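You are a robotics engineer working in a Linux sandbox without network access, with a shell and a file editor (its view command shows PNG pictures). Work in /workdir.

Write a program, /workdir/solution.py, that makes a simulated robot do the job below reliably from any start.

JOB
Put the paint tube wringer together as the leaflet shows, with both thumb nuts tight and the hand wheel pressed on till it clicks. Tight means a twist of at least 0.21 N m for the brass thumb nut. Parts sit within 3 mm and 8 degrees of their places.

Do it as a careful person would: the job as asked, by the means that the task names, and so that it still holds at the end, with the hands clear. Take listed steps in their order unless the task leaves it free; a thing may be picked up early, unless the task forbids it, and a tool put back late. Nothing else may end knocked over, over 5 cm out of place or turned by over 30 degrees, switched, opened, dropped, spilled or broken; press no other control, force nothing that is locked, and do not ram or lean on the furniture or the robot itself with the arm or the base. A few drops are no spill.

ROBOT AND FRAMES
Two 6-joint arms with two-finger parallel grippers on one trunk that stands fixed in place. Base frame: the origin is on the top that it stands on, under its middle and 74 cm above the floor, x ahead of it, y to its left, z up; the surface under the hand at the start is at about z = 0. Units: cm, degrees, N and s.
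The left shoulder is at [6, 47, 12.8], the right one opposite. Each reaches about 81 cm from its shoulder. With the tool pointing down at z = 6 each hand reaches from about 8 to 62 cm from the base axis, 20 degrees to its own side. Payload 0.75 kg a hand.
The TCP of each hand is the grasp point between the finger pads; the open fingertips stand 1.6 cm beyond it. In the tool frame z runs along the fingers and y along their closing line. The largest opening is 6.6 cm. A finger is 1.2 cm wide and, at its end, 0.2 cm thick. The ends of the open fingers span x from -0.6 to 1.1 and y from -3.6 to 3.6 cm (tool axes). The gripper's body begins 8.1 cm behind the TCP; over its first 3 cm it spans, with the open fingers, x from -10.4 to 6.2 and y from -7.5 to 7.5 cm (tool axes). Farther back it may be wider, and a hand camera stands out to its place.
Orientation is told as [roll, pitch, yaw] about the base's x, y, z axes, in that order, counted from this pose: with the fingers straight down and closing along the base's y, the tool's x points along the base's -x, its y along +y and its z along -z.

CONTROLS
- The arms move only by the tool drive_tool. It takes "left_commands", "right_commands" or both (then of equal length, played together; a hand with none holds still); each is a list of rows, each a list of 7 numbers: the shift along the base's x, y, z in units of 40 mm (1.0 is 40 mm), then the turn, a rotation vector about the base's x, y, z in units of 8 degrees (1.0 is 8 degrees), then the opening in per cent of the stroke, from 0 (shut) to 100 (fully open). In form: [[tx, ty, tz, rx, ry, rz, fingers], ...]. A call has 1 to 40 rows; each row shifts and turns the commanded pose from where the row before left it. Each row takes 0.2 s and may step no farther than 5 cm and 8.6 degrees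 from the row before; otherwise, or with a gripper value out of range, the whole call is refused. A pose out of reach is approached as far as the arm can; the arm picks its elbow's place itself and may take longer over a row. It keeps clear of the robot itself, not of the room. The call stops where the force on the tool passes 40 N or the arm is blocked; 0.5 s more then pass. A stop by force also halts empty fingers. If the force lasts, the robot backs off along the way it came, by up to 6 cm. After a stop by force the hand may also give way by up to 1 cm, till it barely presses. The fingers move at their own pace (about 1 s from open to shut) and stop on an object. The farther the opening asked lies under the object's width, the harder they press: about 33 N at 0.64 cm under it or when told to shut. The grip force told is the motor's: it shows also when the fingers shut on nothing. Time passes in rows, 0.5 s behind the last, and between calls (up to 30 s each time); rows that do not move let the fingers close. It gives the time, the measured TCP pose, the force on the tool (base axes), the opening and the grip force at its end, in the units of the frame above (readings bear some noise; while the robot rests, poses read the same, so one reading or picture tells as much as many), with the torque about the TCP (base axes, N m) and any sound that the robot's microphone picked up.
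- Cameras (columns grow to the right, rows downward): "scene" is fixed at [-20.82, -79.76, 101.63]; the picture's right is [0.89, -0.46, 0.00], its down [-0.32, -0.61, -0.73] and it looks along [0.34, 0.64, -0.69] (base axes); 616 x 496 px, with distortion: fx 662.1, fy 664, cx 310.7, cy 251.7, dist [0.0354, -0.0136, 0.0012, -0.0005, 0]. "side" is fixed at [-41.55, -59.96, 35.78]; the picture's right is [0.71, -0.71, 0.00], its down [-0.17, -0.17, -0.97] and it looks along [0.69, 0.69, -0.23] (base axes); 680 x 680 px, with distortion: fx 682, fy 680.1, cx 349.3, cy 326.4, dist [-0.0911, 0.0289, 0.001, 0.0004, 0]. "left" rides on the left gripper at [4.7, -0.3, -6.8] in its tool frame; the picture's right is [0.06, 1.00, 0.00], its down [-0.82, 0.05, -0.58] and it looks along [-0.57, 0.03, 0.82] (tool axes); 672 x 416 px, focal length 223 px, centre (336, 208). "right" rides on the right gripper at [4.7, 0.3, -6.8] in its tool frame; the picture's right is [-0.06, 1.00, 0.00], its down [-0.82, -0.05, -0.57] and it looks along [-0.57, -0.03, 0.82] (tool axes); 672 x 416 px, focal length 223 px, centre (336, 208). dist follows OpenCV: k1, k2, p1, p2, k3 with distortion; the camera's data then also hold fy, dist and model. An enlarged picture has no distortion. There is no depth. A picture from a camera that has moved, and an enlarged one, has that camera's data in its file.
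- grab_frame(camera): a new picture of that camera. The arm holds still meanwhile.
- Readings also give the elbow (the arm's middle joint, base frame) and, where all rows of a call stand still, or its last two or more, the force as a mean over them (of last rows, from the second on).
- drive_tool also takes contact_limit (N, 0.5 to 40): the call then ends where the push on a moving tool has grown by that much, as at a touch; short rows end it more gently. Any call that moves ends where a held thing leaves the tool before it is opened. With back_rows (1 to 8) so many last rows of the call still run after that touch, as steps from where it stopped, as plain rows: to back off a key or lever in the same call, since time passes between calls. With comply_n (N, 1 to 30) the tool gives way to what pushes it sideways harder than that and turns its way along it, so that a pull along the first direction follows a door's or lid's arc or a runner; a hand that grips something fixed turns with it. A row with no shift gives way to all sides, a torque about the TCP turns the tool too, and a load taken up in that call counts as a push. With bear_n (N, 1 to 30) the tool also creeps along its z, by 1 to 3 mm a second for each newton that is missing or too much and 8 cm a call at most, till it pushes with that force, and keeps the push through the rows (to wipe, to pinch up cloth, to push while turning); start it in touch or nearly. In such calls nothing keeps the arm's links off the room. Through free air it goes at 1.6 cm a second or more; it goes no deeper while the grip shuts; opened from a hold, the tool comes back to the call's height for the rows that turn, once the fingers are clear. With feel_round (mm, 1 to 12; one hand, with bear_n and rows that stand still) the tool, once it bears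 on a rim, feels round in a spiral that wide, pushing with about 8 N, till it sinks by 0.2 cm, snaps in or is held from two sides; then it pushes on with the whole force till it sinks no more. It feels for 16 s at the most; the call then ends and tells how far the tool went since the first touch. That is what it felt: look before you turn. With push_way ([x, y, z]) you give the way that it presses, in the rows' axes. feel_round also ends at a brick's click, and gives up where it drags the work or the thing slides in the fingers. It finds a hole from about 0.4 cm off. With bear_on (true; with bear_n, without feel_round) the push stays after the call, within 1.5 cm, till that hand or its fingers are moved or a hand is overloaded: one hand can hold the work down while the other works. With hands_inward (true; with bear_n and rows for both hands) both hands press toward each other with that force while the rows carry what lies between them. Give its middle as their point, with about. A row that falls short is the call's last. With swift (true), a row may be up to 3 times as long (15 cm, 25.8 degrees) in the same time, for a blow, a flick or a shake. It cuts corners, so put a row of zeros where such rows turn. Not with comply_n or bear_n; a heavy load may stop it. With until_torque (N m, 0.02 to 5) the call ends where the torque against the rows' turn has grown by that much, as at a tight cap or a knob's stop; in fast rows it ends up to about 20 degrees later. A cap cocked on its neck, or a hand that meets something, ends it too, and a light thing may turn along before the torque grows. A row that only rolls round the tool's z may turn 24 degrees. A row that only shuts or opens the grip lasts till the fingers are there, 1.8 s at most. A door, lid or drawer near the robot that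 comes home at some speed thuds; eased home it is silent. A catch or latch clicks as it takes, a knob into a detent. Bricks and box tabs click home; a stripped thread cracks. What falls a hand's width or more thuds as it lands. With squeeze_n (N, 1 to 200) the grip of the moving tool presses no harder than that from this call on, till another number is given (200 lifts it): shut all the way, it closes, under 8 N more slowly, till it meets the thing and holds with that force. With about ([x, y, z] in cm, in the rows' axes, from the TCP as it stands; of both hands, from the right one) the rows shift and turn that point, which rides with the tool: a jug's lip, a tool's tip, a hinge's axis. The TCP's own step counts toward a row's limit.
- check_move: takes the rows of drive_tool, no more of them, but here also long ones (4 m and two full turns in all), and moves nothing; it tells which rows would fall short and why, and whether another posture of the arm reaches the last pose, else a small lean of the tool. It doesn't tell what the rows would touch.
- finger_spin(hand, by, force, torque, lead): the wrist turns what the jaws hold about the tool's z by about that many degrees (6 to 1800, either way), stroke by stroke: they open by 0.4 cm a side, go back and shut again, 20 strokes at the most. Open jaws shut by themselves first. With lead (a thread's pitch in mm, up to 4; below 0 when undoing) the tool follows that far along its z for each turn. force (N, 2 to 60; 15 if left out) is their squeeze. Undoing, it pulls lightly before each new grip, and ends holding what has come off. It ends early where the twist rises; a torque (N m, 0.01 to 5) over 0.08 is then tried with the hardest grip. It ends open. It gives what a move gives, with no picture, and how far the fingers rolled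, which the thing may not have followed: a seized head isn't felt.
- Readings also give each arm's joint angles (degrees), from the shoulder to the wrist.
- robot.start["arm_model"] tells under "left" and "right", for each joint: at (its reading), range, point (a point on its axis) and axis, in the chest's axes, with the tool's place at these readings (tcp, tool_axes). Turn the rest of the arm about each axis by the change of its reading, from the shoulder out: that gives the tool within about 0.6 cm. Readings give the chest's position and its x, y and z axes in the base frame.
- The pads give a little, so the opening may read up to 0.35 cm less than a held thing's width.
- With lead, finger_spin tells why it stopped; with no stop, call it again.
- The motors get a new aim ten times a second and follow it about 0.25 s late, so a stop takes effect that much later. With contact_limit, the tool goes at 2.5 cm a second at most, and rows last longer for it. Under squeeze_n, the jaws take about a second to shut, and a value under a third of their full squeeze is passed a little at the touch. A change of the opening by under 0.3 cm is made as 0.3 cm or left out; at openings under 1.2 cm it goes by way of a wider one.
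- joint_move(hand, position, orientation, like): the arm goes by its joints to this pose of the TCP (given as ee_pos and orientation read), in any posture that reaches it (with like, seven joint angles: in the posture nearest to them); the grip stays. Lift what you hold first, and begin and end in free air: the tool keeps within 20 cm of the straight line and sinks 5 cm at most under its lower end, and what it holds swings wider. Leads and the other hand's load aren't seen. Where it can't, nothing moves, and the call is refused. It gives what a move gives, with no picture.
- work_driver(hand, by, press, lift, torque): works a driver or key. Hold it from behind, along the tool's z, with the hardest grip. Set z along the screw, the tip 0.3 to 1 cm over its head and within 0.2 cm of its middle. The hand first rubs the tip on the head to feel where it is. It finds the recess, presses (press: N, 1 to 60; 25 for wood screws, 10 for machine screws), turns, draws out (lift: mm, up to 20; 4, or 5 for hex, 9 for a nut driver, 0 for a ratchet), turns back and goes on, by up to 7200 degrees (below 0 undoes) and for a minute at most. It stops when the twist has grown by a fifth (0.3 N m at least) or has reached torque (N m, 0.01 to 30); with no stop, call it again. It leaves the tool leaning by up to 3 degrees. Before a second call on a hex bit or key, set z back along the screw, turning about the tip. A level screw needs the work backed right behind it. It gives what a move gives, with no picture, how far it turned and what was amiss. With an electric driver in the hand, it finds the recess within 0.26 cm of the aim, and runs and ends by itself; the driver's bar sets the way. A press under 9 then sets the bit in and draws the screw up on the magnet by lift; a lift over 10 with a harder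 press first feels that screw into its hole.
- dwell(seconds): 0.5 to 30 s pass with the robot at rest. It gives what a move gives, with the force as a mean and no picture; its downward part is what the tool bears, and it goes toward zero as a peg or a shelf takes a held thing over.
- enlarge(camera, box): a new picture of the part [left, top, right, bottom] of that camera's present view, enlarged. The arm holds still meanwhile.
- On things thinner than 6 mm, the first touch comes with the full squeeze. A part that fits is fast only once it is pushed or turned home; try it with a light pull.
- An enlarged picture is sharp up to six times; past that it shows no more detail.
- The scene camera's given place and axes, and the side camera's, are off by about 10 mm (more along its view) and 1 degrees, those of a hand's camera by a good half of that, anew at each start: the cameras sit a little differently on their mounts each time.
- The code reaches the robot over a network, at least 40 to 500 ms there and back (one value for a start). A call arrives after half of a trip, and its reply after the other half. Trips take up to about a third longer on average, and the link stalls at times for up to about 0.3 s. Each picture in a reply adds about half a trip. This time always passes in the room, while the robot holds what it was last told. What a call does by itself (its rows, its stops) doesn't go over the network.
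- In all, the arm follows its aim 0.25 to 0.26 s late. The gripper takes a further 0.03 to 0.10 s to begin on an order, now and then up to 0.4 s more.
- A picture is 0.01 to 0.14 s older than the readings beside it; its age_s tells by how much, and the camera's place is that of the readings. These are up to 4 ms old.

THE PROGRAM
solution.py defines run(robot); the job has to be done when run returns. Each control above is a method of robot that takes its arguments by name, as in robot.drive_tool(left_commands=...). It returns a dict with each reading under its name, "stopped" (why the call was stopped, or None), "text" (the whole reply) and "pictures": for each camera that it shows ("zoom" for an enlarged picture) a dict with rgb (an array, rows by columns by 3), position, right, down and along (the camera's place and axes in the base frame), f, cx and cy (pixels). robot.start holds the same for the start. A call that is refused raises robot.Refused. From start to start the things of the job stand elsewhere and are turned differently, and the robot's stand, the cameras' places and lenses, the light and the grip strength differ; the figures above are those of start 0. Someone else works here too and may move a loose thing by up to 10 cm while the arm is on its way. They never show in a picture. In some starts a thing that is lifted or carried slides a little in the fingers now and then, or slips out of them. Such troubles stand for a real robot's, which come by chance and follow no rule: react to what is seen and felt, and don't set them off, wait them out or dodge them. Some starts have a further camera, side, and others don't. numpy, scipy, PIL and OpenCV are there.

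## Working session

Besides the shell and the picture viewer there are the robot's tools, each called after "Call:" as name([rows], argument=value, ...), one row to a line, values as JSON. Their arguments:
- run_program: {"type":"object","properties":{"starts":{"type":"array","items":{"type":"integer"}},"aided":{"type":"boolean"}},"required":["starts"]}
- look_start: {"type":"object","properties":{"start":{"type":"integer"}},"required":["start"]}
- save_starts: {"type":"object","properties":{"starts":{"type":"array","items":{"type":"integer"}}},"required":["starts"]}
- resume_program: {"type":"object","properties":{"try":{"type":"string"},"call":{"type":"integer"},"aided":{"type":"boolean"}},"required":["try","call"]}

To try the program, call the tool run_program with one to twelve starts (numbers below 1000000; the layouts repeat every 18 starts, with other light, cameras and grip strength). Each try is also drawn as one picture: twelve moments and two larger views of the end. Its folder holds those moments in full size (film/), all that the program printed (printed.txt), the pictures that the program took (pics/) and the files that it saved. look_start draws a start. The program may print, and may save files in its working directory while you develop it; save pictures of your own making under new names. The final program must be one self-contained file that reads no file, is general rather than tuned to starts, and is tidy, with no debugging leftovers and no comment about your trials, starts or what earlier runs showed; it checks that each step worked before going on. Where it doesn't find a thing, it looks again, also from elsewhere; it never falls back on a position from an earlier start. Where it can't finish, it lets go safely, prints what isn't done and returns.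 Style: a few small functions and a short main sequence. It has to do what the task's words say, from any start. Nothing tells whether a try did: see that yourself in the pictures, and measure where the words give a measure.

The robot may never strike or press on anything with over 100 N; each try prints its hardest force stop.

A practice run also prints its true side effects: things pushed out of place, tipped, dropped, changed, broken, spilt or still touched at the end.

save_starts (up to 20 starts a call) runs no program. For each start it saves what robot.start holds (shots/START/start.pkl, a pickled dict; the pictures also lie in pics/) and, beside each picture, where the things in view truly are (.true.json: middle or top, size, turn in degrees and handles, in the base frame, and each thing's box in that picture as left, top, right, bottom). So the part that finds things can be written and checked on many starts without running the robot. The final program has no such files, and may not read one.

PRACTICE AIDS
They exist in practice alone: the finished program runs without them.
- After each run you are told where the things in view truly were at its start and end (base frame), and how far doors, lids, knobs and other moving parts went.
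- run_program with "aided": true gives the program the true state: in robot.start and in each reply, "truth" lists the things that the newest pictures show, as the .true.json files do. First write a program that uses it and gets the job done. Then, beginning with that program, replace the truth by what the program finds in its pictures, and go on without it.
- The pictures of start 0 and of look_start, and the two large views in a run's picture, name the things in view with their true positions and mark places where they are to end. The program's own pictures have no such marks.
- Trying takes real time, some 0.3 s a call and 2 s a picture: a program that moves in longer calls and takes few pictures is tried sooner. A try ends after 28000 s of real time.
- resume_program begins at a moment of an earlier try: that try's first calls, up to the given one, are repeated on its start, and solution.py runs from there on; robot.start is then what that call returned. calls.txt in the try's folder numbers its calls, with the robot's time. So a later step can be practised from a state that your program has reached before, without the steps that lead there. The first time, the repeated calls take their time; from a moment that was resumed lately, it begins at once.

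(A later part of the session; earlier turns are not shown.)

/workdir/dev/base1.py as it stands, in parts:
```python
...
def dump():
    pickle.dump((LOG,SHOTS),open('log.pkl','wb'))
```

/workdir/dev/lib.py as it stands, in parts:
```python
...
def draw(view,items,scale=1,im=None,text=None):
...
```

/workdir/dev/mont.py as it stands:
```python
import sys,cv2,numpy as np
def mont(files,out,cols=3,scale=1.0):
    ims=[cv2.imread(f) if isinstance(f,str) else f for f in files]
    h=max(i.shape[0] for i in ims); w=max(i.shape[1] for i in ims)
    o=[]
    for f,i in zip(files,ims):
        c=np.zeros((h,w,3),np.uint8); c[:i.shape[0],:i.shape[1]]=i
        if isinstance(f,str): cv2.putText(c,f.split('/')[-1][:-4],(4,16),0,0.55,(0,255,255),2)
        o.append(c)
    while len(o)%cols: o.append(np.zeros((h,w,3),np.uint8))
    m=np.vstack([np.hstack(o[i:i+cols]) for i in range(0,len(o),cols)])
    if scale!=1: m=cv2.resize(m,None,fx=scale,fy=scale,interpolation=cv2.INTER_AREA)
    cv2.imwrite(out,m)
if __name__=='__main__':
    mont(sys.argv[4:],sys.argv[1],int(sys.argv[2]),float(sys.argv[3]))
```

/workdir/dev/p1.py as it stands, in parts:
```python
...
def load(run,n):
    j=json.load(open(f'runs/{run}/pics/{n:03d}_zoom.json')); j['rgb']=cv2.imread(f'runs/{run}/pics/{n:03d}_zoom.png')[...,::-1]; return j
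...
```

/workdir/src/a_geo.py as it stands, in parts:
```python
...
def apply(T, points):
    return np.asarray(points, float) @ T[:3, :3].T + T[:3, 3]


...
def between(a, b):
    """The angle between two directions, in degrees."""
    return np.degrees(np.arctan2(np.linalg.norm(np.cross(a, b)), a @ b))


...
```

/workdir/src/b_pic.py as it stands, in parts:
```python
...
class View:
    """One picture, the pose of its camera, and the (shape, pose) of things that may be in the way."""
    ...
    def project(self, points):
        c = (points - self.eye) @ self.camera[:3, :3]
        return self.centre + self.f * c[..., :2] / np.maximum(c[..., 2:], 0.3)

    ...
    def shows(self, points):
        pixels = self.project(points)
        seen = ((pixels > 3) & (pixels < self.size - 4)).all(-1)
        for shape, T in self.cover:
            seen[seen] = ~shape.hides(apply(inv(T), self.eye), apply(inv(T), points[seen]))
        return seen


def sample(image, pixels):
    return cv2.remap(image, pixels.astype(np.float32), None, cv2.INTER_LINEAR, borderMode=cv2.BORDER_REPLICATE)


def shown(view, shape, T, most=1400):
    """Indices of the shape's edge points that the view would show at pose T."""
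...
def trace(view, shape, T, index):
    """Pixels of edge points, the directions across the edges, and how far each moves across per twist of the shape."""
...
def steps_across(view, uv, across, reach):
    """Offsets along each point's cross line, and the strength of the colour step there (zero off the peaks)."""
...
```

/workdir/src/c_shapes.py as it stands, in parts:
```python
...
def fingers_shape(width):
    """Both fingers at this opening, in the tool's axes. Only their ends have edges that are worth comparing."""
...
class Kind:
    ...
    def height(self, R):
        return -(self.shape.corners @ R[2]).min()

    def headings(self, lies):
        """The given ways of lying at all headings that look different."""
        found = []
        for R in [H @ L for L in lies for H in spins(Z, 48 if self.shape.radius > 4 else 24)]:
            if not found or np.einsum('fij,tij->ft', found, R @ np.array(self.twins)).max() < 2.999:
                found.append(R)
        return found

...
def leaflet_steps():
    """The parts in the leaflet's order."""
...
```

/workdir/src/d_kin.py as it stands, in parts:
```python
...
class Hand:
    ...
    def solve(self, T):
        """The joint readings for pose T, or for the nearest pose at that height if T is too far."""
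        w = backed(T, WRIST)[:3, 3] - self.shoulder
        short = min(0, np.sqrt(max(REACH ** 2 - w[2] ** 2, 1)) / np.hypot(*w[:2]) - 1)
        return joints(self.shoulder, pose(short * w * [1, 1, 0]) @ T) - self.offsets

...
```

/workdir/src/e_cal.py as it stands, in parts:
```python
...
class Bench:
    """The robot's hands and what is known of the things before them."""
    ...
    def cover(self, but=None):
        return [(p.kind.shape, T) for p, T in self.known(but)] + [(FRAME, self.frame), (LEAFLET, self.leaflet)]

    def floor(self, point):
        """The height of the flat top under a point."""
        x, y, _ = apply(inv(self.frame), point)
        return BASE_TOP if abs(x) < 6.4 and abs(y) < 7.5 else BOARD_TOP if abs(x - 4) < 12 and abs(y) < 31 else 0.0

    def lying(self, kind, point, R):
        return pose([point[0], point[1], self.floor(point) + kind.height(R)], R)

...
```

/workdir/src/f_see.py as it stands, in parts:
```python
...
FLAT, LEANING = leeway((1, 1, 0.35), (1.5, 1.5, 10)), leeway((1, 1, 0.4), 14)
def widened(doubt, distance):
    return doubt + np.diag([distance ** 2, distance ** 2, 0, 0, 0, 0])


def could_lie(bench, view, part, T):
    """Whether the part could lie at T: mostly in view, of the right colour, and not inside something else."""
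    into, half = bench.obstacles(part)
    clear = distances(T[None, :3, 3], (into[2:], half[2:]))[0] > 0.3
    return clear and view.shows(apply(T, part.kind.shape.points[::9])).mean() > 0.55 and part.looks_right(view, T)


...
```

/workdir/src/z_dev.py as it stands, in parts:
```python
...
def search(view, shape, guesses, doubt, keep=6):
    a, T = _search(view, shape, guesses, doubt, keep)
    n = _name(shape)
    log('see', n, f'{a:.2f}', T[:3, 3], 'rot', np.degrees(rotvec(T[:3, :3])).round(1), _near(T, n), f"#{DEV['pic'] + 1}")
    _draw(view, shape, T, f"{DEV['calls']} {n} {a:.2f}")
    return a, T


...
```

Call:
run_program(starts=[0,2,3,4,6,9,10,14], aided=true)

```text
start 0: the program ran to its end; ended at 203 s after 55 calls; force stops 0; side effects: none; picture: runs/021_start0/film.png
truly, at the start (base frame, cm): brass roller middle [25.0, 28.2, 2.4], turned -54.0 degrees; steel roller middle [31.5, 29.0, 2.4], turned -55.0 degrees; white spacer block middle [19.7, 12.4, 0.7], turned 11.0 degrees; red pressure block middle [22.6, -14.8, 1.3], turned -112.0 degrees; white spacer block middle [19.5, -9.8, 0.7], turned -176.0 degrees; red pressure block middle [17.2, -24.1, 0.7], turned 146.0 degrees; bridge plate middle [39.5, 29.0, 1.8], turned -90.0 degrees; tube bed middle [39.4, -4.3, 3.0], turned -109.0 degrees; brass thumb nut middle [10.3, 0.6, 0.7], turned -158.0 degrees; brass thumb nut middle [31.5, -20.9, 1.3], turned 115.0 degrees; hand wheel middle [47.0, -21.3, 1.7], turned 150.0 degrees; wringer frame middle [29.0, 9.0, 6.5], turned -90.0 degrees; wringer board middle [33.0, 9.0, 1.3], turned -90.0 degrees; wringer leaflet middle [58.6, 6.8, 13.3], turned -88.0 degrees
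truly, at the end (base frame, cm): brass roller middle [25.0, 28.2, 2.4], turned -54.0 degrees; steel roller middle [31.5, 29.0, 2.4], turned -55.0 degrees; white spacer block middle [19.7, 12.4, 0.7], turned 11.0 degrees; red pressure block middle [22.6, -14.8, 1.3], turned -112.0 degrees; white spacer block middle [19.5, -9.8, 0.7], turned -176.0 degrees; red pressure block middle [17.2, -24.1, 0.7], turned 146.0 degrees; bridge plate middle [39.5, 29.0, 1.8], turned -90.0 degrees; tube bed middle [39.4, -4.3, 3.0], turned -109.0 degrees; brass thumb nut middle [10.3, 0.6, 0.7], turned -158.0 degrees; brass thumb nut middle [31.5, -20.9, 1.3], turned 115.0 degrees; hand wheel middle [47.0, -21.3, 1.7], turned 150.0 degrees; wringer frame middle [29.0, 9.0, 6.5], turned -90.0 degrees; wringer board middle [33.0, 9.0, 1.3], turned -90.0 degrees

start 2: the program ran to its end; ended at 213 s after 56 calls; force stops 0; side effects: none; picture: runs/021_start2/film.png
truly, at the start (base frame, cm): brass roller middle [20.0, 23.2, 2.4], turned -56.0 degrees; steel roller middle [26.5, 24.0, 2.4], turned -58.0 degrees; white spacer block middle [28.2, -10.9, 1.3], turned 5.0 degrees; red pressure block middle [22.3, -33.0, 0.7], turned -173.0 degrees; white spacer block middle [24.3, 15.7, 1.3], turned 107.0 degrees; red pressure block middle [7.2, -23.2, 0.7], turned -146.0 degrees; bridge plate middle [34.5, 24.0, 1.8], turned -90.0 degrees; tube bed middle [37.8, 11.4, 3.0], turned -95.0 degrees; brass thumb nut middle [6.7, -7.9, 0.7], turned -59.0 degrees; brass thumb nut middle [25.7, -28.0, 0.8], turned -71.0 degrees; hand wheel middle [36.2, -20.3, 2.1], turned -85.0 degrees; wringer frame middle [24.0, 4.0, 6.5], turned -90.0 degrees; wringer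 board middle [28.0, 4.0, 1.3], turned -90.0 degrees; wringer leaflet middle [54.3, 2.4, 13.3], turned -84.0 degrees; saucer leaflet middle [57.9, 51.5, 13.3], turned -90.0 degrees
truly, at the end (base frame, cm): brass roller middle [20.0, 23.2, 2.4], turned -56.0 degrees; steel roller middle [26.5, 24.0, 2.4], turned -58.0 degrees; white spacer block middle [28.2, -10.9, 1.3], turned 5.0 degrees; red pressure block middle [22.3, -33.0, 0.7], turned -173.0 degrees; white spacer block middle [24.3, 15.7, 1.3], turned 107.0 degrees; red pressure block middle [7.2, -23.2, 0.7], turned -146.0 degrees; bridge plate middle [34.5, 24.0, 1.8], turned -90.0 degrees; tube bed middle [37.8, 11.4, 3.0], turned -95.0 degrees; brass thumb nut middle [6.7, -7.9, 0.7], turned -59.0 degrees; brass thumb nut middle [25.7, -28.0, 0.8], turned -71.0 degrees; hand wheel middle [36.2, -20.3, 2.1], turned -85.0 degrees; wringer frame middle [24.0, 4.0, 6.5], turned -90.0 degrees; wringer board middle [28.0, 4.0, 1.3], turned -90.0 degrees; saucer leaflet middle [57.9, 51.5, 13.3], turned -90.0 degrees

start 3: the program ran to its end; ended at 485 s after 123 calls; force stops 0; side effects: none; picture: runs/021_start3/film.png
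truly, at the start (base frame, cm): brass roller middle [20.0, 23.2, 2.4], turned -56.0 degrees; steel roller middle [26.5, 24.0, 2.4], turned -57.0 degrees; white spacer block middle [15.0, 2.7, 0.8], turned -150.0 degrees; red pressure block middle [23.9, -23.6, 1.3], turned -50.0 degrees; white spacer block middle [25.6, -12.8, 1.3], turned 33.0 degrees; red pressure block middle [15.0, -29.8, 0.7], turned 52.0 degrees; bridge plate middle [34.5, 24.0, 1.8], turned -90.0 degrees; tube bed middle [34.9, 7.7, 3.0], turned 1.0 degrees; brass thumb nut middle [28.6, -6.4, 1.3], turned 81.0 degrees; brass thumb nut middle [1.8, -18.4, 0.7], turned -30.0 degrees; hand wheel middle [39.3, -24.6, 2.1], turned -102.0 degrees; wringer frame middle [24.0, 4.0, 6.5], turned -90.0 degrees; wringer board middle [28.0, 4.0, 1.3], turned -90.0 degrees; wringer leaflet middle [54.1, -1.0, 13.3], turned -92.0 degrees
truly, at the end (base frame, cm): brass roller middle [20.0, 23.2, 2.4], turned -56.0 degrees; steel roller middle [26.5, 24.0, 2.4], turned -57.0 degrees; white spacer block middle [15.0, 2.7, 0.8], turned -150.0 degrees; red pressure block middle [23.9, -23.6, 1.3], turned -50.0 degrees; white spacer block middle [25.6, -12.8, 1.3], turned 33.0 degrees; red pressure block middle [15.0, -29.8, 0.7], turned 52.0 degrees; bridge plate middle [34.5, 24.0, 1.8], turned -90.0 degrees; tube bed middle [34.9, 7.7, 3.0], turned 1.0 degrees; brass thumb nut middle [28.6, -6.4, 1.3], turned 81.0 degrees; brass thumb nut middle [1.8, -18.4, 0.7], turned -30.0 degrees; hand wheel middle [39.3, -24.6, 2.1], turned -102.0 degrees; wringer frame middle [24.0, 4.0, 6.5], turned -90.0 degrees; saucer leaflet middle [57.9, 51.5, 13.3], turned -90.0 degrees; wringer board middle [28.0,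 4.0, 1.3], turned -90.0 degrees

start 4: the program ran to its end; ended at 366 s after 99 calls; force stops 0; side effects: none; picture: runs/021_start4/film.png
truly, at the start (base frame, cm): brass roller middle [25.0, 28.2, 2.4], turned -55.0 degrees; steel roller middle [31.5, 29.0, 2.4], turned -56.0 degrees; white spacer block middle [13.1, 3.3, 0.7], turned -155.0 degrees; red pressure block middle [31.3, -11.9, 1.3], turned -102.0 degrees; white spacer block middle [20.6, -8.3, 1.1], turned 70.0 degrees; red pressure block middle [18.3, -21.0, 0.7], turned 179.0 degrees; bridge plate middle [39.5, 29.0, 1.8], turned -90.0 degrees; tube bed middle [42.1, 3.0, 3.0], turned 81.0 degrees; brass thumb nut middle [29.6, -2.0, 1.3], turned -119.0 degrees; brass thumb nut middle [13.9, -11.7, 0.7], turned 105.0 degrees; hand wheel middle [46.7, -23.1, 1.7], turned -113.0 degrees; wringer frame middle [29.0, 9.0, 6.5], turned -90.0 degrees; wringer board middle [33.0, 9.0, 1.3], turned -90.0 degrees; wringer leaflet middle [57.9, 11.2, 13.3], turned -92.0 degrees
truly, at the end (base frame, cm): brass roller middle [25.0, 28.2, 2.4], turned -55.0 degrees; steel roller middle [31.5, 29.0, 2.4], turned -56.0 degrees; white spacer block middle [13.1, 3.3, 0.7], turned -155.0 degrees; red pressure block middle [31.3, -11.9, 1.3], turned -102.0 degrees; white spacer block middle [20.6, -8.3, 1.1], turned 70.0 degrees; red pressure block middle [18.3, -21.0, 0.7], turned 179.0 degrees; bridge plate middle [39.5, 29.0, 1.8], turned -90.0 degrees; tube bed middle [42.1, 3.0, 3.0], turned 81.0 degrees; brass thumb nut middle [29.6, -2.0, 1.3], turned -119.0 degrees; brass thumb nut middle [13.9, -11.7, 0.7], turned 105.0 degrees; hand wheel middle [46.7, -23.1, 1.7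], turned -113.0 degrees; wringer frame middle [29.0, 9.0, 6.5], turned -90.0 degrees; wringer board middle [33.0, 9.0, 1.3], turned -90.0 degrees; blue painting t-shirt middle [22.5, -67.4, 2.8], its own corners (two of the hem, then the upper outer ends) [[28.8, -69.2, 0.2], [25.9, -60.5, 0.2], [22.9, -57.8, 0.1], [26.9, -75.6, 0.1]], the middle of its top edge [12.6, -65.3, 0.2], 20% lying open

start 6: the program ran to its end; ended at 232 s after 61 calls; force stops 0; side effects: none; picture: runs/021_start6/film.png
truly, at the start (base frame, cm): brass roller middle [25.0, 23.2, 2.4], turned -54.0 degrees; steel roller middle [31.5, 24.0, 2.4], turned -55.0 degrees; white spacer block middle [16.5, -4.3, 0.7], turned 165.0 degrees; red pressure block middle [19.6, -20.6, 0.9], turned 24.0 degrees; white spacer block middle [20.1, -14.9, 0.9], turned -159.0 degrees; red pressure block middle [6.0, -21.9, 0.7], turned -129.0 degrees; bridge plate middle [39.5, 24.0, 1.8], turned -90.0 degrees; tube bed middle [40.1, -1.7, 3.0], turned 48.0 degrees; brass thumb nut middle [28.5, -6.7, 1.3], turned -170.0 degrees; brass thumb nut middle [31.2, -26.2, 1.3], turned -17.0 degrees; hand wheel middle [36.3, -18.1, 2.1], turned -13.0 degrees; wringer frame middle [29.0, 4.0, 6.5], turned -90.0 degrees; wringer board middle [33.0, 4.0, 1.3], turned -90.0 degrees; wringer leaflet middle [58.4, -3.2, 13.3], turned -94.0 degrees
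truly, at the end (base frame, cm): brass roller middle [25.0, 23.2, 2.4], turned -54.0 degrees; steel roller middle [31.5, 24.0, 2.4], turned -55.0 degrees; white spacer block middle [16.5, -4.3, 0.7], turned 165.0 degrees; red pressure block middle [19.6, -20.6, 0.9], turned 24.0 degrees; white spacer block middle [20.1, -14.9, 0.9], turned -159.0 degrees; red pressure block middle [6.0, -21.9, 0.7], turned -129.0 degrees; bridge plate middle [39.5, 24.0, 1.8], turned -90.0 degrees; tube bed middle [40.1, -1.7, 3.0], turned 48.0 degrees; brass thumb nut middle [28.5, -6.7, 1.3], turned -170.0 degrees; brass thumb nut middle [31.2, -26.2, 1.3], turned -17.0 degrees; hand wheel middle [36.3, -18.1, 2.1], turned -13.0 degrees; wringer frame middle [29.0, 4.0, 6.5], turned -90.0 degrees; wringer board middle [33.0, 4.0, 1.3], turned -90.0 degrees

start 9: the program ran to its end; ended at 216 s after 59 calls; force stops 0; side effects: none; picture: runs/021_start9/film.png
truly, at the start (base frame, cm): brass roller middle [25.0, 28.2, 2.4], turned -53.0 degrees; steel roller middle [31.5, 29.0, 2.4], turned -54.0 degrees; white spacer block middle [16.8, -3.1, 0.7], turned -172.0 degrees; red pressure block middle [29.8, -23.5, 0.9], turned -99.0 degrees; white spacer block middle [30.2, -9.2, 1.3], turned -90.0 degrees; red pressure block middle [23.6, -21.5, 1.3], turned 42.0 degrees; bridge plate middle [39.5, 29.0, 1.8], turned -90.0 degrees; tube bed middle [38.1, -3.4, 3.0], turned -32.0 degrees; brass thumb nut middle [25.5, -3.2, 1.3], turned -46.0 degrees; brass thumb nut middle [34.6, -24.9, 0.7], turned -122.0 degrees; hand wheel middle [50.0, -23.3, 1.5], turned 155.0 degrees; wringer frame middle [29.0, 9.0, 6.5], turned -90.0 degrees; wringer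 board middle [33.0, 9.0, 1.3], turned -90.0 degrees; wringer leaflet middle [59.2, 3.9, 13.3], turned -94.0 degrees
truly, at the end (base frame, cm): brass roller middle [25.0, 28.2, 2.4], turned -53.0 degrees; steel roller middle [31.5, 29.0, 2.4], turned -54.0 degrees; white spacer block middle [16.8, -3.1, 0.7], turned -172.0 degrees; red pressure block middle [29.8, -23.5, 0.9], turned -99.0 degrees; white spacer block middle [30.2, -9.2, 1.3], turned -90.0 degrees; red pressure block middle [23.6, -21.5, 1.3], turned 42.0 degrees; bridge plate middle [39.5, 29.0, 1.8], turned -90.0 degrees; tube bed middle [38.1, -3.4, 3.0], turned -32.0 degrees; brass thumb nut middle [25.5, -3.2, 1.3], turned -46.0 degrees; brass thumb nut middle [34.6, -24.9, 0.7], turned -122.0 degrees; hand wheel middle [50.0, -23.3, 1.5], turned 155.0 degrees; wringer frame middle [29.0, 9.0, 6.5], turned -90.0 degrees; wringer board middle [33.0, 9.0, 1.3], turned -90.0 degrees

start 10: the program ran to its end; ended at 271 s after 74 calls; force stops 0; side effects: none; picture: runs/021_start10/film.png
truly, at the start (base frame, cm): brass roller middle [25.0, 28.2, 2.4], turned -54.0 degrees; steel roller middle [31.5, 29.0, 2.4], turned -56.0 degrees; white spacer block middle [14.4, 1.2, 0.7], turned 40.0 degrees; red pressure block middle [11.2, -10.6, 0.7], turned 161.0 degrees; white spacer block middle [46.4, -15.7, 0.9], turned 172.0 degrees; red pressure block middle [13.9, -27.2, 0.7], turned -119.0 degrees; bridge plate middle [39.5, 29.0, 1.8], turned -90.0 degrees; tube bed middle [40.2, 2.1, 3.0], turned -93.0 degrees; brass thumb nut middle [16.1, -6.1, 0.7], turned 77.0 degrees; brass thumb nut middle [29.7, -16.9, 1.3], turned -88.0 degrees; hand wheel middle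 [37.4, -21.4, 2.1], turned -92.0 degrees; wringer frame middle [29.0, 9.0, 6.5], turned -90.0 degrees; wringer board middle [33.0, 9.0, 1.3], turned -90.0 degrees; wringer leaflet middle [59.2, 9.6, 13.3], turned -86.0 degrees
truly, at the end (base frame, cm): brass roller middle [25.0, 28.2, 2.4], turned -54.0 degrees; steel roller middle [31.5, 29.0, 2.4], turned -56.0 degrees; white spacer block middle [14.4, 1.2, 0.7], turned 40.0 degrees; red pressure block middle [11.2, -10.6, 0.7], turned 161.0 degrees; white spacer block middle [46.4, -15.7, 0.9], turned 172.0 degrees; red pressure block middle [13.9, -27.2, 0.7], turned -119.0 degrees; bridge plate middle [39.5, 29.0, 1.8], turned -90.0 degrees; tube bed middle [40.2, 2.1, 3.0], turned -93.0 degrees; brass thumb nut middle [16.1, -6.1, 0.7], turned 77.0 degrees; brass thumb nut middle [29.7, -16.9, 1.3], turned -88.0 degrees; hand wheel middle [37.4, -21.4, 2.1], turned -92.0 degrees; wringer frame middle [29.0, 9.0, 6.5], turned -90.0 degrees; wringer board middle [33.0, 9.0, 1.3], turned -90.0 degrees; wringer leaflet middle [59.2, 9.6, 13.3], turned -86.0 degrees

start 14: the program ran to its end; ended at 244 s after 65 calls; force stops 0; side effects: none; picture: runs/021_start14/film.png
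truly, at the start (base frame, cm): brass roller middle [25.0, 28.2, 2.4], turned -54.0 degrees; steel roller middle [31.5, 29.0, 2.4], turned -56.0 degrees; white spacer block middle [29.8, -4.1, 1.3], turned -81.0 degrees; red pressure block middle [20.2, -11.9, 0.8], turned -13.0 degrees; white spacer block middle [32.3, -9.3, 1.3], turned -150.0 degrees; red pressure block middle [25.6, -25.4, 0.7], turned -103.0 degrees; bridge plate middle [39.5, 29.0, 1.8], turned -90.0 degrees; tube bed middle [40.2, 8.4, 3.0], turned -97.0 degrees; brass thumb nut middle [4.6, 7.2, 0.7], turned -103.0 degrees; brass thumb nut middle [29.7, -18.6, 1.3], turned 116.0 degrees; hand wheel middle [42.0, -24.7, 1.7], turned -156.0 degrees; wringer frame middle [29.0, 9.0, 6.5], turned -90.0 degrees; wringer board middle [33.0, 9.0, 1.3], turned -90.0 degrees; wringer leaflet middle [58.7, 1.1, 13.3], turned -84.0 degrees
truly, at the end (base frame, cm): brass roller middle [25.0, 28.2, 2.4], turned -54.0 degrees; steel roller middle [31.5, 29.0, 2.4], turned -56.0 degrees; white spacer block middle [29.8, -4.1, 1.3], turned -81.0 degrees; red pressure block middle [20.2, -11.9, 0.8], turned -13.0 degrees; white spacer block middle [32.3, -9.3, 1.3], turned -150.0 degrees; red pressure block middle [25.6, -25.4, 0.7], turned -103.0 degrees; bridge plate middle [39.5, 29.0, 1.8], turned -90.0 degrees; tube bed middle [40.2, 8.4, 3.0], turned -97.0 degrees; brass thumb nut middle [4.6, 7.2, 0.7], turned -103.0 degrees; brass thumb nut middle [29.7, -18.6, 1.3], turned 116.0 degrees; hand wheel middle [42.0, -24.7, 1.7], turned -156.0 degrees; wringer frame middle [29.0, 9.0, 6.5], turned -90.0 degrees; wringer board middle [33.0, 9.0, 1.3], turned -90.0 degrees; wringer leaflet middle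 [58.7, 1.1, 13.3], turned -84.0 degrees
```

```bash
cd /workdir && cat > dev/v1.py <<'EOF'
from lib import *
from multiprocessing import Pool
def mk(v):
    b=Bench.__new__(Bench); b.parts=leaflet_steps(); b.frame=v['frame']; b.leaflet=v['leaflet']
    class H: pass
    b.hands={}
    for n,s in (('left',1),('right',-1)): h=H(); h.shoulder=np.array([6,47*s,12.8]); b.hands[n]=h
    for i,T in v['known']: b.parts[i].pose=T
    part=b.parts[v['part']]
    view=View(dict(rgb=cv2.imdecode(v['rgb'],1),f=v['f'],cx=v['centre'][0]+.5,cy=v['centre'][1]+.5),v['camera'],[(fingers_shape(round(v['width'],1)),v['tool']),*b.cover(part)])
    return b,part,view
def one(v):
    bench,part,view=mk(v); kind=part.kind; spot=v['spot']
    found = [search(view, kind.shape, [bench.lying(kind, spot, R) for R in kind.headings(lies)], widened(doubt, 1.2))
             for lies, doubt in ((kind.rests, FLAT), (kind.leans + kind.rests[:1], LEANING))]
    a,T=found[found[1][0] > found[0][0] + 0.03]
    return a,T,could_lie(bench,view,part,T)
V=[dict(v,st=int(f.split('start')[1].split('/')[0])) for f in sorted(glob.glob('/workdir/runs/021_*/data.pkl')) for v in pickle.load(open(f,'rb'))[1]]
if __name__=='__main__':
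    print(len(V))
    with Pool(2) as p: R=p.map(one,V)
    pickle.dump(R,open('/workdir/dev/v1.pkl','wb'))
EOF
time python3 dev/v1.py; cat > dev/v2.py <<'EOF'
from v1 import *
R=pickle.load(open('/workdir/dev/v1.pkl','rb'))
def worst(view,shape,T):
    index=shown(view,shape,T)
    if len(index)<12: return 0
    uv,across,_=trace(view,shape,T,index); o,s=steps_across(view,uv,across,3); g=(s*np.exp(-0.5*(o/1.2)**2)).max(1)
    return np.linalg.eigvals(np.linalg.solve(across.T@across+np.eye(2),(across.T*g)@across)).real.min()
rows=[]
for i,(v,(a,T,ok)) in enumerate(zip(V,R)):
    b,part,view=mk(v); sh=part.kind.shape
    col=np.median(sample(view.tone,view.project(apply(T,0.5*sh.corners))[None])[0],axis=0)
    rows.append((part.name,v['true'],a,worst(view,sh,T),ok,col,v['st'],i,T[2,3]-b.floor(T[:3,3])-part.kind.height(T[:3,:3]),between(T[:3,2],Z),np.linalg.norm(T[:3,3]-view.eye)))
for n in dict.fromkeys(r[0] for r in rows):
    print(n)
    t=sorted([r for r in rows if r[0]==n and r[1]],key=lambda r:r[3]); f=sorted([r for r in rows if r[0]==n and not r[1] and r[4]],key=lambda r:-r[2])
    for r in t[:5]+f[:5]: print('  ',r[1],f'{r[2]:.2f} {r[3]:.2f}',r[4],r[5],'st',r[6],'#',r[7],f'dz {r[8]:.1f} tilt {r[9]:.0f} d {r[10]:.0f}')
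EOF
cd dev; python3 v2.py; grep -c . /workdir/runs/021_*/log.txt; for s in 0 2 3 4 6 9 10 14; do python3 -c "
import pickle,glob
s=pickle.load(open(sorted(glob.glob('/workdir/runs/021_start$s/ck*'))[0],'rb')); print($s,[p['name'] for p in s['parts'] if p['pose'] is None])"; done
```

```text
296
brass roller
   True 0.68 0.63 True [1.11 1.09 0.88] st 10 # 24 dz 0.5 tilt 1 d 37
   True 0.72 0.66 True [1.11 1.08 0.87] st 14 # 62 dz 0.2 tilt 1 d 37
   True 0.73 0.67 True [1.08 1.06 0.89] st 0 # 0 dz 0.4 tilt 1 d 37
   True 0.74 0.67 True [1.12 1.05 0.81] st 2 # 94 dz 0.5 tilt 1 d 38
   True 0.73 0.68 True [1.06 1.   0.78] st 3 # 181 dz 0.3 tilt 1 d 40
white spacer block
   True 0.65 0.20 False [0.7  0.71 0.71] st 4 # 206 dz 0.1 tilt 94 d 45
   True 0.76 0.53 True [1.13 1.13 1.13] st 3 # 137 dz 0.0 tilt 91 d 36
   True 0.63 0.57 True [1.01 1.01 1.01] st 4 # 209 dz 0.4 tilt 1 d 45
   True 0.65 0.61 True [1.01 1.01 1.01] st 10 # 42 dz 0.0 tilt 2 d 43
   True 0.73 0.62 False [0.98 0.97 0.93] st 10 # 52 dz 0.1 tilt 1 d 54
   False 0.66 0.47 True [1.14 1.15 1.15] st 14 # 63 dz -0.6 tilt 86 d 38
   False 0.66 0.46 True [1.13 1.13 1.13] st 9 # 269 dz -0.8 tilt 85 d 37
   False 0.66 0.03 True [1.13 1.12 1.12] st 2 # 96 dz 1.1 tilt 2 d 37
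   False 0.66 0.09 True [1.   1.01 1.02] st 9 # 272 dz -0.4 tilt 29 d 36
   False 0.64 0.04 True [1.11 1.1  1.1 ] st 2 # 97 dz 1.1 tilt 2 d 39
steel roller
   True 0.56 0.51 True [1.1  1.09 1.09] st 3 # 162 dz 0.5 tilt 0 d 37
   True 0.59 0.55 True [1.09 1.08 1.07] st 3 # 124 dz 0.6 tilt 0 d 38
   True 0.63 0.61 True [1.13 1.13 1.12] st 10 # 31 dz 0.7 tilt 2 d 37
   True 0.66 0.62 True [1.08 1.1  1.09] st 0 # 7 dz 0.3 tilt 0 d 37
   True 0.65 0.63 True [1.07 1.08 1.09] st 6 # 245 dz 0.3 tilt 1 d 39
   False 0.75 0.70 True [1.12 1.09 1.  ] st 3 # 160 dz 0.5 tilt 0 d 39
   False 0.39 0.26 True [1.1  1.07 0.96] st 3 # 161 dz -0.1 tilt 14 d 39
   False 0.25 0.04 True [0.96 0.94 0.9 ] st 3 # 156 dz 0.1 tilt 1 d 48
   False 0.24 0.22 True [0.75 0.93 0.88] st 3 # 155 dz -0.4 tilt 1 d 43
bridge plate
   True 0.76 0.67 True [0.92 0.92 0.91] st 10 # 32 dz 0.7 tilt 3 d 40
   True 0.78 0.69 True [0.91 0.9  0.89] st 4 # 192 dz 0.3 tilt 1 d 40
   True 0.79 0.69 True [0.93 0.95 0.94] st 0 # 8 dz 0.2 tilt 1 d 40
   True 0.80 0.70 True [0.89 0.91 0.92] st 14 # 70 dz 0.2 tilt 1 d 40
   True 0.82 0.72 True [0.89 0.9  0.92] st 9 # 276 dz 0.4 tilt 1 d 38
   False 0.78 0.65 True [1.11 1.09 1.02] st 3 # 171 dz -0.3 tilt 92 d 35
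   False 0.77 0.29 True [0.62 0.77 0.72] st 3 # 169 dz -0.0 tilt 87 d 36
   False 0.77 0.76 True [0.61 0.76 0.7 ] st 3 # 170 dz -0.0 tilt 87 d 36
   False 0.74 0.01 True [0.89 0.82 0.72] st 3 # 166 dz -0.0 tilt 87 d 36
   False 0.62 0.03 True [0.67 0.7  0.71] st 3 # 168 dz 0.3 tilt 91 d 42
thumb nut
   True 0.71 0.67 True [1.04 0.93 0.52] st 0 # 17 dz 0.1 tilt 0 d 37
   True 0.75 0.70 True [1.05 0.96 0.56] st 6 # 266 dz -0.3 tilt 0 d 39
   True 0.73 0.71 True [1. 1. 1.] st 4 # 213 dz 0.1 tilt 1 d 40
   True 0.75 0.72 True [0.94 0.87 0.54] st 14 # 93 dz -0.1 tilt 0 d 42
   True 0.77 0.73 True [1.08 0.98 0.54] st 10 # 47 dz -0.2 tilt 7 d 37
   False 0.57 0.32 True [1.11 1.07 0.91] st 3 # 131 dz -0.1 tilt 88 d 38
   False 0.56 0.23 True [0.88 0.79 0.61] st 4 # 197 dz -0.5 tilt 52 d 51
   False 0.56 0.21 True [0.87 0.79 0.61] st 4 # 194 dz -0.5 tilt 52 d 51
   False 0.55 0.09 True [1.1  1.1  1.09] st 3 # 133 dz 0.7 tilt 89 d 37
   False 0.55 0.11 True [1.1  1.09 1.09] st 3 # 130 dz 0.8 tilt 89 d 37
tube bed
   True 0.80 0.78 True [0.92 0.82 0.66] st 3 # 135 dz -0.3 tilt 2 d 47
   True 0.82 0.81 True [1.14 1.13 1.13] st 0 # 18 dz -0.1 tilt 0 d 40
   True 0.83 0.82 True [1.12 1.12 1.12] st 14 # 77 dz -0.6 tilt 1 d 48
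   True 0.86 0.82 True [1.1  1.1  1.09] st 4 # 227 dz -0.3 tilt 1 d 42
   True 0.87 0.84 True [1.14 1.13 1.13] st 2 # 107 dz -0.3 tilt 0 d 45
   False 0.81 0.75 True [0.65 0.84 0.75] st 10 # 59 dz 0.1 tilt 91 d 35
   False 0.70 0.09 True [0.78 0.79 0.72] st 4 # 199 dz -0.4 tilt 9 d 36
   False 0.60 0.08 True [0.76 0.75 0.7 ] st 10 # 40 dz 0.1 tilt 7 d 35
   False 0.60 0.11 True [0.76 0.81 0.8 ] st 9 # 281 dz -0.9 tilt 8 d 35
   False 0.57 0.03 True [0.88 0.92 0.88] st 10 # 39 dz -0.7 tilt 90 d 37
red pressure block
   True 0.83 0.75 True [1.05 0.7  0.66] st 0 # 16 dz 0.2 tilt 2 d 37
   True 0.80 0.76 True [1.08 0.64 0.62] st 9 # 293 dz 0.3 tilt 90 d 39
   True 0.80 0.77 True [1.05 0.68 0.66] st 3 # 145 dz 0.0 tilt 1 d 41
   True 0.80 0.77 True [1.08 0.72 0.7 ] st 6 # 265 dz -0.0 tilt 90 d 42
   True 0.79 0.78 True [1.02 0.56 0.53] st 14 # 80 dz 0.0 tilt 16 d 37
hand wheel
   True 0.66 0.52 True [0.44 0.41 0.39] st 0 # 23 dz 0.2 tilt 54 d 44
   True 0.68 0.61 True [0.45 0.45 0.43] st 4 # 223 dz 0.0 tilt 54 d 43
   True 0.67 0.61 True [0.31 0.31 0.29] st 14 # 92 dz -0.1 tilt 54 d 39
   True 0.78 0.76 True [0.71 0.72 0.73] st 6 # 267 dz -0.2 tilt 0 d 41
   True 0.81 0.77 True [0.94 0.94 0.95] st 9 # 295 dz 0.0 tilt 0 d 43
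   False 0.42 0.11 True [0.97 0.9  0.79] st 9 # 290 dz 0.5 tilt 58 d 41
   False 0.42 0.14 True [0.93 0.92 0.81] st 14 # 86 dz -0.8 tilt 55 d 43
   False 0.40 0.11 True [0.94 0.93 0.82] st 14 # 84 dz -0.8 tilt 55 d 43
   False 0.38 0.22 True [0.96 0.91 0.79] st 4 # 216 dz 0.2 tilt 58 d 43
   False 0.37 0.13 True [0.96 0.89 0.78] st 9 # 292 dz 0.3 tilt 58 d 41
/workdir/runs/021_start0/log.txt:133
/workdir/runs/021_start10/log.txt:192
/workdir/runs/021_start14/log.txt:166
/workdir/runs/021_start2/log.txt:131
/workdir/runs/021_start3/log.txt:321
/workdir/runs/021_start4/log.txt:262
/workdir/runs/021_start6/log.txt:157
/workdir/runs/021_start9/log.txt:149
0 []
2 []
3 []
4 []
6 []
9 []
10 []
14 []
real	3m45.525s
user	7m14.672s
sys	0m0.842s
```

```bash
cd /workdir/dev && cat > v3.py <<'EOF'
from v1 import *
R=pickle.load(open('/workdir/dev/v1.pkl','rb'))
ims=[]
for i in map(int,sys.argv[1:]):
    b,part,view=mk(V[i]); ims.append(draw(view,[(part.kind.shape,R[i][1])],text=f'{i} {part.name} {R[i][0]:.2f}'))
mont(ims,'/workdir/v/a.png',4,0.5)
EOF
python3 v3.py 206 137 63 269 160 162 171 170 59 209 52 24 213 135 23 295; cat > v4.py <<'EOF'
from v1 import *
R=pickle.load(open('/workdir/dev/v1.pkl','rb'))
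for i,(v,(a,T,ok)) in enumerate(zip(V,R)):
    if v['part'] in (0,3,6,9,10,7,8) and (v['true'] or a>0.7):
        b,part,view=mk(v); sh=part.kind.shape
        px=sample(view.rgb.astype(np.float32),view.project(apply(T,0.5*sh.corners))[None])[0]
        uv=view.project(apply(T,0.92*sh.corners)); m=np.zeros(view.rgb.shape[:2],np.uint8); cv2.fillConvexPoly(m,cv2.convexHull(uv.astype(np.int32)),1); q=view.rgb[m>0].astype(float)
        print(part.name,v['true'],v['st'],np.median(px,0),'mean',q.mean(0).round(),'p20',np.percentile(q,20,axis=0),'yellow share',((q[:,0]>1.5*q[:,2])).mean().round(2), 'green', (q[:,1]>1.2*q[:,0]).mean().round(2))
EOF
python3 v4.py | sort
```

```text
brass roller True 0 [220.46 212.19 148.83] mean [174. 167. 121.] p20 [115.  98.  40.] yellow share 0.47 green 0.01
brass roller True 10 [253.65 244.36 159.71] mean [195. 182. 129.] p20 [125. 109.  47.] yellow share 0.48 green 0.0
brass roller True 14 [241.32 229.38 148.38] mean [180. 173. 124.] p20 [107.  94.  43.] yellow share 0.51 green 0.01
brass roller True 2 [220.81 197.39 117.74] mean [175. 159. 113.] p20 [113. 100.  39.] yellow share 0.57 green 0.0
brass roller True 3 [217.84 192.92 116.45] mean [183. 164. 117.] p20 [129. 109.  45.] yellow share 0.56 green 0.0
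brass roller True 4 [243.33 228.24 149.29] mean [191. 178. 125.] p20 [127. 105.  44.] yellow share 0.52 green 0.01
brass roller True 6 [198.04 181.04 110.13] mean [155. 144. 103.] p20 [98. 87. 36.] yellow share 0.53 green 0.0
brass roller True 9 [214.4  198.59 125.22] mean [162. 151. 107.] p20 [97. 80. 30.] yellow share 0.53 green 0.01
bridge plate False 3 [ 73.19 113.19  97.64] mean [ 78. 119. 103.] p20 [60. 92. 80.] yellow share 0.0 green 0.99
bridge plate False 3 [ 77.45 119.53 102.9 ] mean [ 80. 124. 107.] p20 [61. 94. 82.] yellow share 0.0 green 1.0
bridge plate False 3 [166.91 142.54 108.86] mean [161. 140. 108.] p20 [126. 105.  78.] yellow share 0.54 green 0.0
bridge plate False 3 [191.44 182.   171.95] mean [141. 134. 120.] p20 [55. 64. 45.] yellow share 0.15 green 0.15
bridge plate False 3 [203.79 192.94 181.95] mean [152. 145. 131.] p20 [63.6 65.  49. ] yellow share 0.13 green 0.16
bridge plate False 3 [209.59 200.05 189.46] mean [181. 171. 159.] p20 [137. 121. 110.] yellow share 0.09 green 0.07
bridge plate False 3 [213.2  206.98 197.53] mean [150. 146. 133.] p20 [48. 70. 50.] yellow share 0.14 green 0.18
bridge plate False 3 [215.55 209.5  200.16] mean [157. 153. 141.] p20 [53. 72. 53.] yellow share 0.12 green 0.16
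bridge plate False 3 [234.27 224.44 197.66] mean [207. 194. 165.] p20 [153. 142. 121.] yellow share 0.15 green 0.0
bridge plate False 3 [60.85 74.89 65.02] mean [121. 122. 111.] p20 [37. 55. 44.] yellow share 0.05 green 0.3
bridge plate False 3 [96.66 98.97 86.23] mean [97. 93. 83.] p20 [26. 21. 17.] yellow share 0.31 green 0.21
bridge plate True 0 [194.82 202.65 200.63] mean [190. 198. 196.] p20 [187. 195. 193.] yellow share 0.0 green 0.01
bridge plate True 10 [170.04 169.87 167.81] mean [168. 167. 166.] p20 [162. 161. 159.] yellow share 0.0 green 0.0
bridge plate True 14 [152.88 160.98 164.69] mean [151. 158. 162.] p20 [146. 154. 158.] yellow share 0.0 green 0.02
bridge plate True 2 [141.44 142.74 146.02] mean [143. 144. 145.] p20 [135. 136. 138.] yellow share 0.0 green 0.0
bridge plate True 3 [160.73 158.82 160.41] mean [160. 158. 159.] p20 [155. 153. 155.] yellow share 0.0 green 0.0
bridge plate True 4 [186.77 184.37 179.91] mean [184. 181. 176.] p20 [179. 177. 173.] yellow share 0.0 green 0.0
bridge plate True 6 [122.56 126.25 129.17] mean [124. 127. 130.] p20 [118. 121. 124.] yellow share 0.0 green 0.0
bridge plate True 9 [170.12 174.15 179.  ] mean [166. 170. 175.] p20 [163. 167. 172.] yellow share 0.0 green 0.01
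hand wheel True 0 [34.38 29.88 27.47] mean [54. 46. 39.] p20 [27. 20. 15.] yellow share 0.4 green 0.0
hand wheel True 10 [65.08 66.46 64.06] mean [62. 63. 61.] p20 [56. 57. 55.] yellow share 0.01 green 0.0
hand wheel True 14 [12.47 11.96 10.64] mean [18. 18. 17.] p20 [11. 11.  9.] yellow share 0.06 green 0.02
hand wheel True 2 [104.64 106.38 106.5 ] mean [100. 102. 102.] p20 [92. 93. 93.] yellow share 0.0 green 0.0
hand wheel True 3 [153.42 154.11 156.39] mean [143. 143. 144.] p20 [141. 141. 144.] yellow share 0.03 green 0.0
hand wheel True 4 [41.13 41.53 37.18] mean [50. 46. 41.] p20 [31. 28. 24.] yellow share 0.23 green 0.0
hand wheel True 6 [83.74 86.58 88.21] mean [75. 78. 79.] p20 [74. 76. 78.] yellow share 0.0 green 0.01
hand wheel True 9 [154.23 153.05 155.32] mean [120. 118. 119.] p20 [102. 101. 103.] yellow share 0.1 green 0.0
steel roller False 3 [246.41 232.67 194.96] mean [201. 184. 142.] p20 [147.  129.   64.2] yellow share 0.37 green 0.0
steel roller False 3 [247.46 227.01 148.47] mean [202. 185. 135.] p20 [146. 127.  55.] yellow share 0.55 green 0.0
steel roller True 0 [226.02 233.98 231.76] mean [181. 186. 179.] p20 [132. 128. 111.] yellow share 0.02 green 0.0
steel roller True 10 [228.65 227.15 225.62] mean [181. 178. 171.] p20 [122. 112.  95.] yellow share 0.03 green 0.0
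steel roller True 14 [236.55 240.91 242.59] mean [179. 182. 179.] p20 [117. 117. 105.] yellow share 0.02 green 0.0
steel roller True 2 [215.13 212.83 213.24] mean [170. 168. 164.] p20 [118. 113. 103.] yellow share 0.02 green 0.0
steel roller True 3 [233.11 228.99 226.65] mean [188. 184. 180.] p20 [141. 135. 130.] yellow share 0.01 green 0.0
steel roller True 3 [248.02 244.17 241.42] mean [203. 199. 193.] p20 [155. 145. 136.] yellow share 0.02 green 0.0
steel roller True 4 [252.28 251.17 247.98] mean [200. 197. 189.] p20 [146. 139. 121.] yellow share 0.02 green 0.0
steel roller True 6 [186.39 190.22 192.17] mean [149. 149. 147.] p20 [102.  98.  87.] yellow share 0.03 green 0.0
steel roller True 9 [231.93 234.88 236.24] mean [179. 180. 178.] p20 [121. 118. 108.] yellow share 0.02 green 0.0
thumb nut False 14 [10.04 11.    8.3 ] mean [10. 11.  8.] p20 [ 9. 10.  7.] yellow share 0.07 green 0.11
thumb nut False 9 [25.86 21.3  17.05] mean [30. 26. 22.] p20 [23. 19. 15.] yellow share 0.28 green 0.0
thumb nut True 0 [152.32 118.46  31.08] mean [152. 114.  27.] p20 [149. 114.  19.] yellow share 1.0 green 0.0
thumb nut True 0 [205.14 163.41  51.17] mean [193. 154.  49.] p20 [198. 155.  46.] yellow share 0.98 green 0.0
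thumb nut True 10 [203.17 165.92  49.12] mean [191. 156.  47.] p20 [198. 160.  46.] yellow share 0.97 green 0.01
thumb nut True 10 [254.62 254.7  242.02] mean [233. 224. 202.] p20 [252. 252. 226.] yellow share 0.18 green 0.0
thumb nut True 14 [154.97 132.95  43.62] mean [146. 125.  41.] p20 [152. 129.  41.] yellow share 0.96 green 0.02
thumb nut True 14 [184.86 159.82  58.96] mean [172. 143.  49.] p20 [172. 127.  36.] yellow share 1.0 green 0.0
thumb nut True 2 [218.1  183.67  66.19] mean [204. 172.  63.] p20 [210. 175.  61.] yellow share 0.98 green 0.0
thumb nut True 2 [221.99 189.71  75.45] mean [199. 163.  61.] p20 [174. 117.  28.] yellow share 1.0 green 0.0
thumb nut True 3 [178.15 141.34  47.46] mean [167. 126.  38.] p20 [167. 109.  19.] yellow share 1.0 green 0.0
thumb nut True 3 [235.18 208.   101.84] mean [214. 189.  93.] p20 [234. 206.  99.] yellow share 1.0 green 0.0
thumb nut True 4 [254.16 228.1  101.18] mean [223. 200.  89.] p20 [193.  170.8  81. ] yellow share 1.0 green 0.0
thumb nut True 4 [254.31 254.24 253.62] mean [238. 230. 213.] p20 [251. 251. 236.] yellow share 0.17 green 0.0
thumb nut True 6 [201.91 169.93  56.02] mean [187. 156.  52.] p20 [199. 167.  54.] yellow share 0.99 green 0.0
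thumb nut True 6 [213.14 189.99  78.25] mean [193. 172.  73.] p20 [207. 184.  73.] yellow share 1.0 green 0.0
thumb nut True 9 [205.79 172.22  64.99] mean [190. 157.  60.] p20 [199. 165.  60.] yellow share 1.0 green 0.0
thumb nut True 9 [231.14 207.94 120.65] mean [204. 183. 108.] p20 [220. 195.  97.] yellow share 0.98 green 0.0
tube bed False 10 [ 79.78 132.87 107.47] mean [ 78. 130. 105.] p20 [ 77. 128. 103.] yellow share 0.0 green 1.0
tube bed False 4 [117.35 123.75 106.43] mean [143. 144. 118.] p20 [108. 105.  48.] yellow share 0.29 green 0.0
tube bed False 4 [31.12 26.61 21.53] mean [27. 23. 19.] p20 [24. 20. 16.] yellow share 0.34 green 0.03
tube bed True 0 [249.55 248.04 248.27] mean [175. 164. 153.] p20 [80. 54. 29.] yellow share 0.42 green 0.0
tube bed True 10 [254.75 254.72 254.54] mean [194. 184. 170.] p20 [96. 70. 34.] yellow share 0.38 green 0.0
tube bed True 14 [254.5  254.59 254.7 ] mean [189. 176. 154.] p20 [107.  90.  55.] yellow share 0.51 green 0.0
tube bed True 2 [247.54 243.38 245.32] mean [185. 168. 151.] p20 [113.  85.  49.] yellow share 0.47 green 0.0
tube bed True 3 [182.48 142.47  91.96] mean [202. 179. 152.] p20 [152. 112.  68.] yellow share 0.53 green 0.0
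tube bed True 4 [254.69 254.71 253.  ] mean [184. 172. 154.] p20 [94. 71. 36.] yellow share 0.46 green 0.0
tube bed True 6 [176.72 166.54 148.35] mean [117. 111.  99.] p20 [25. 22. 18.] yellow share 0.36 green 0.0
tube bed True 9 [253.61 253.88 254.09] mean [146. 135. 124.] p20 [56. 42. 27.] yellow share 0.42 green 0.0
```

View /workdir/v/a.png

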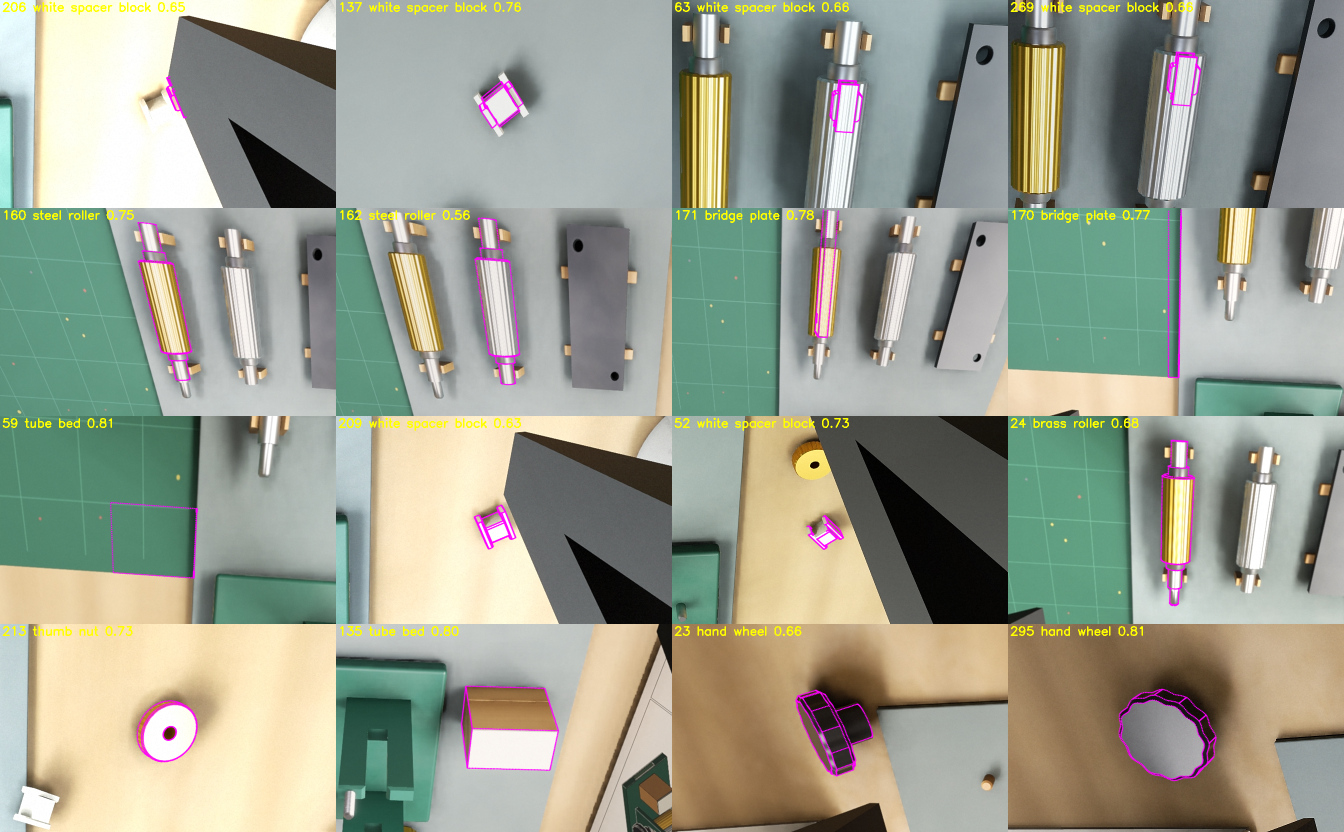

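```bash
cd /workdir/dev && cat > v4.py <<'EOF'
from v1 import *
R=pickle.load(open('/workdir/dev/v1.pkl','rb'))
def worst(view,shape,T):
    index=shown(view,shape,T)
    if len(index)<12: return 0
    uv,across,_=trace(view,shape,T,index); o,s=steps_across(view,uv,across,3); g=(s*np.exp(-0.5*(o/1.2)**2)).max(1)
    return np.linalg.eigvals(np.linalg.solve(across.T@across+np.eye(2),(across.T*g)@across)).real.min()
out=collections.defaultdict(list)
for i,(v,(a,T,ok)) in enumerate(zip(V,R)):
    if a>0.55:
        b,part,view=mk(v); sh=part.kind.shape
        if worst(view,sh,T)>0.42:
            pts=apply(T,0.7*sh.points); pts=pts[view.shows(pts)]
            px=sample(view.tone,view.project(pts)[None])[0].mean(0)
            out[part.name,v['true']].append((px[0]/px[1],px[1]/px[2],px[1]))
for k,v in sorted(out.items()):
    v=np.array(v); print(k,len(v),'r/g',np.percentile(v[:,0],[0,50,100]),'g/b',np.percentile(v[:,1],[0,50,100]),'g',np.percentile(v[:,2],[0,50,100]), v[:6].round(2).tolist() if not k[1] else '')
EOF
python3 v4.py
```

```text
Traceback (most recent call last):
  File "/workdir/dev/v4.py", line 14, in <module>
    px=sample(view.tone,view.project(pts)[None])[0].mean(0)
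       ~~~~~~^^^^^^^^^^^^^^^^^^^^^^^^^^^^^^^^^^^
  File "/workdir/src/b_pic.py", line 35, in sample
    return cv2.remap(image, pixels.astype(np.float32), None, cv2.INTER_LINEAR, borderMode=cv2.BORDER_REPLICATE)
           ~~~~~~~~~^^^^^^^^^^^^^^^^^^^^^^^^^^^^^^^^^^^^^^^^^^^^^^^^^^^^^^^^^^^^^^^^^^^^^^^^^^^^^^^^^^^^^^^^^^^
cv2.error: OpenCV(4.12.0) /io/opencv/modules/imgproc/src/imgwarp.cpp:1703: error: (-215:Assertion failed) !_map1.empty() in function 'remap'
```

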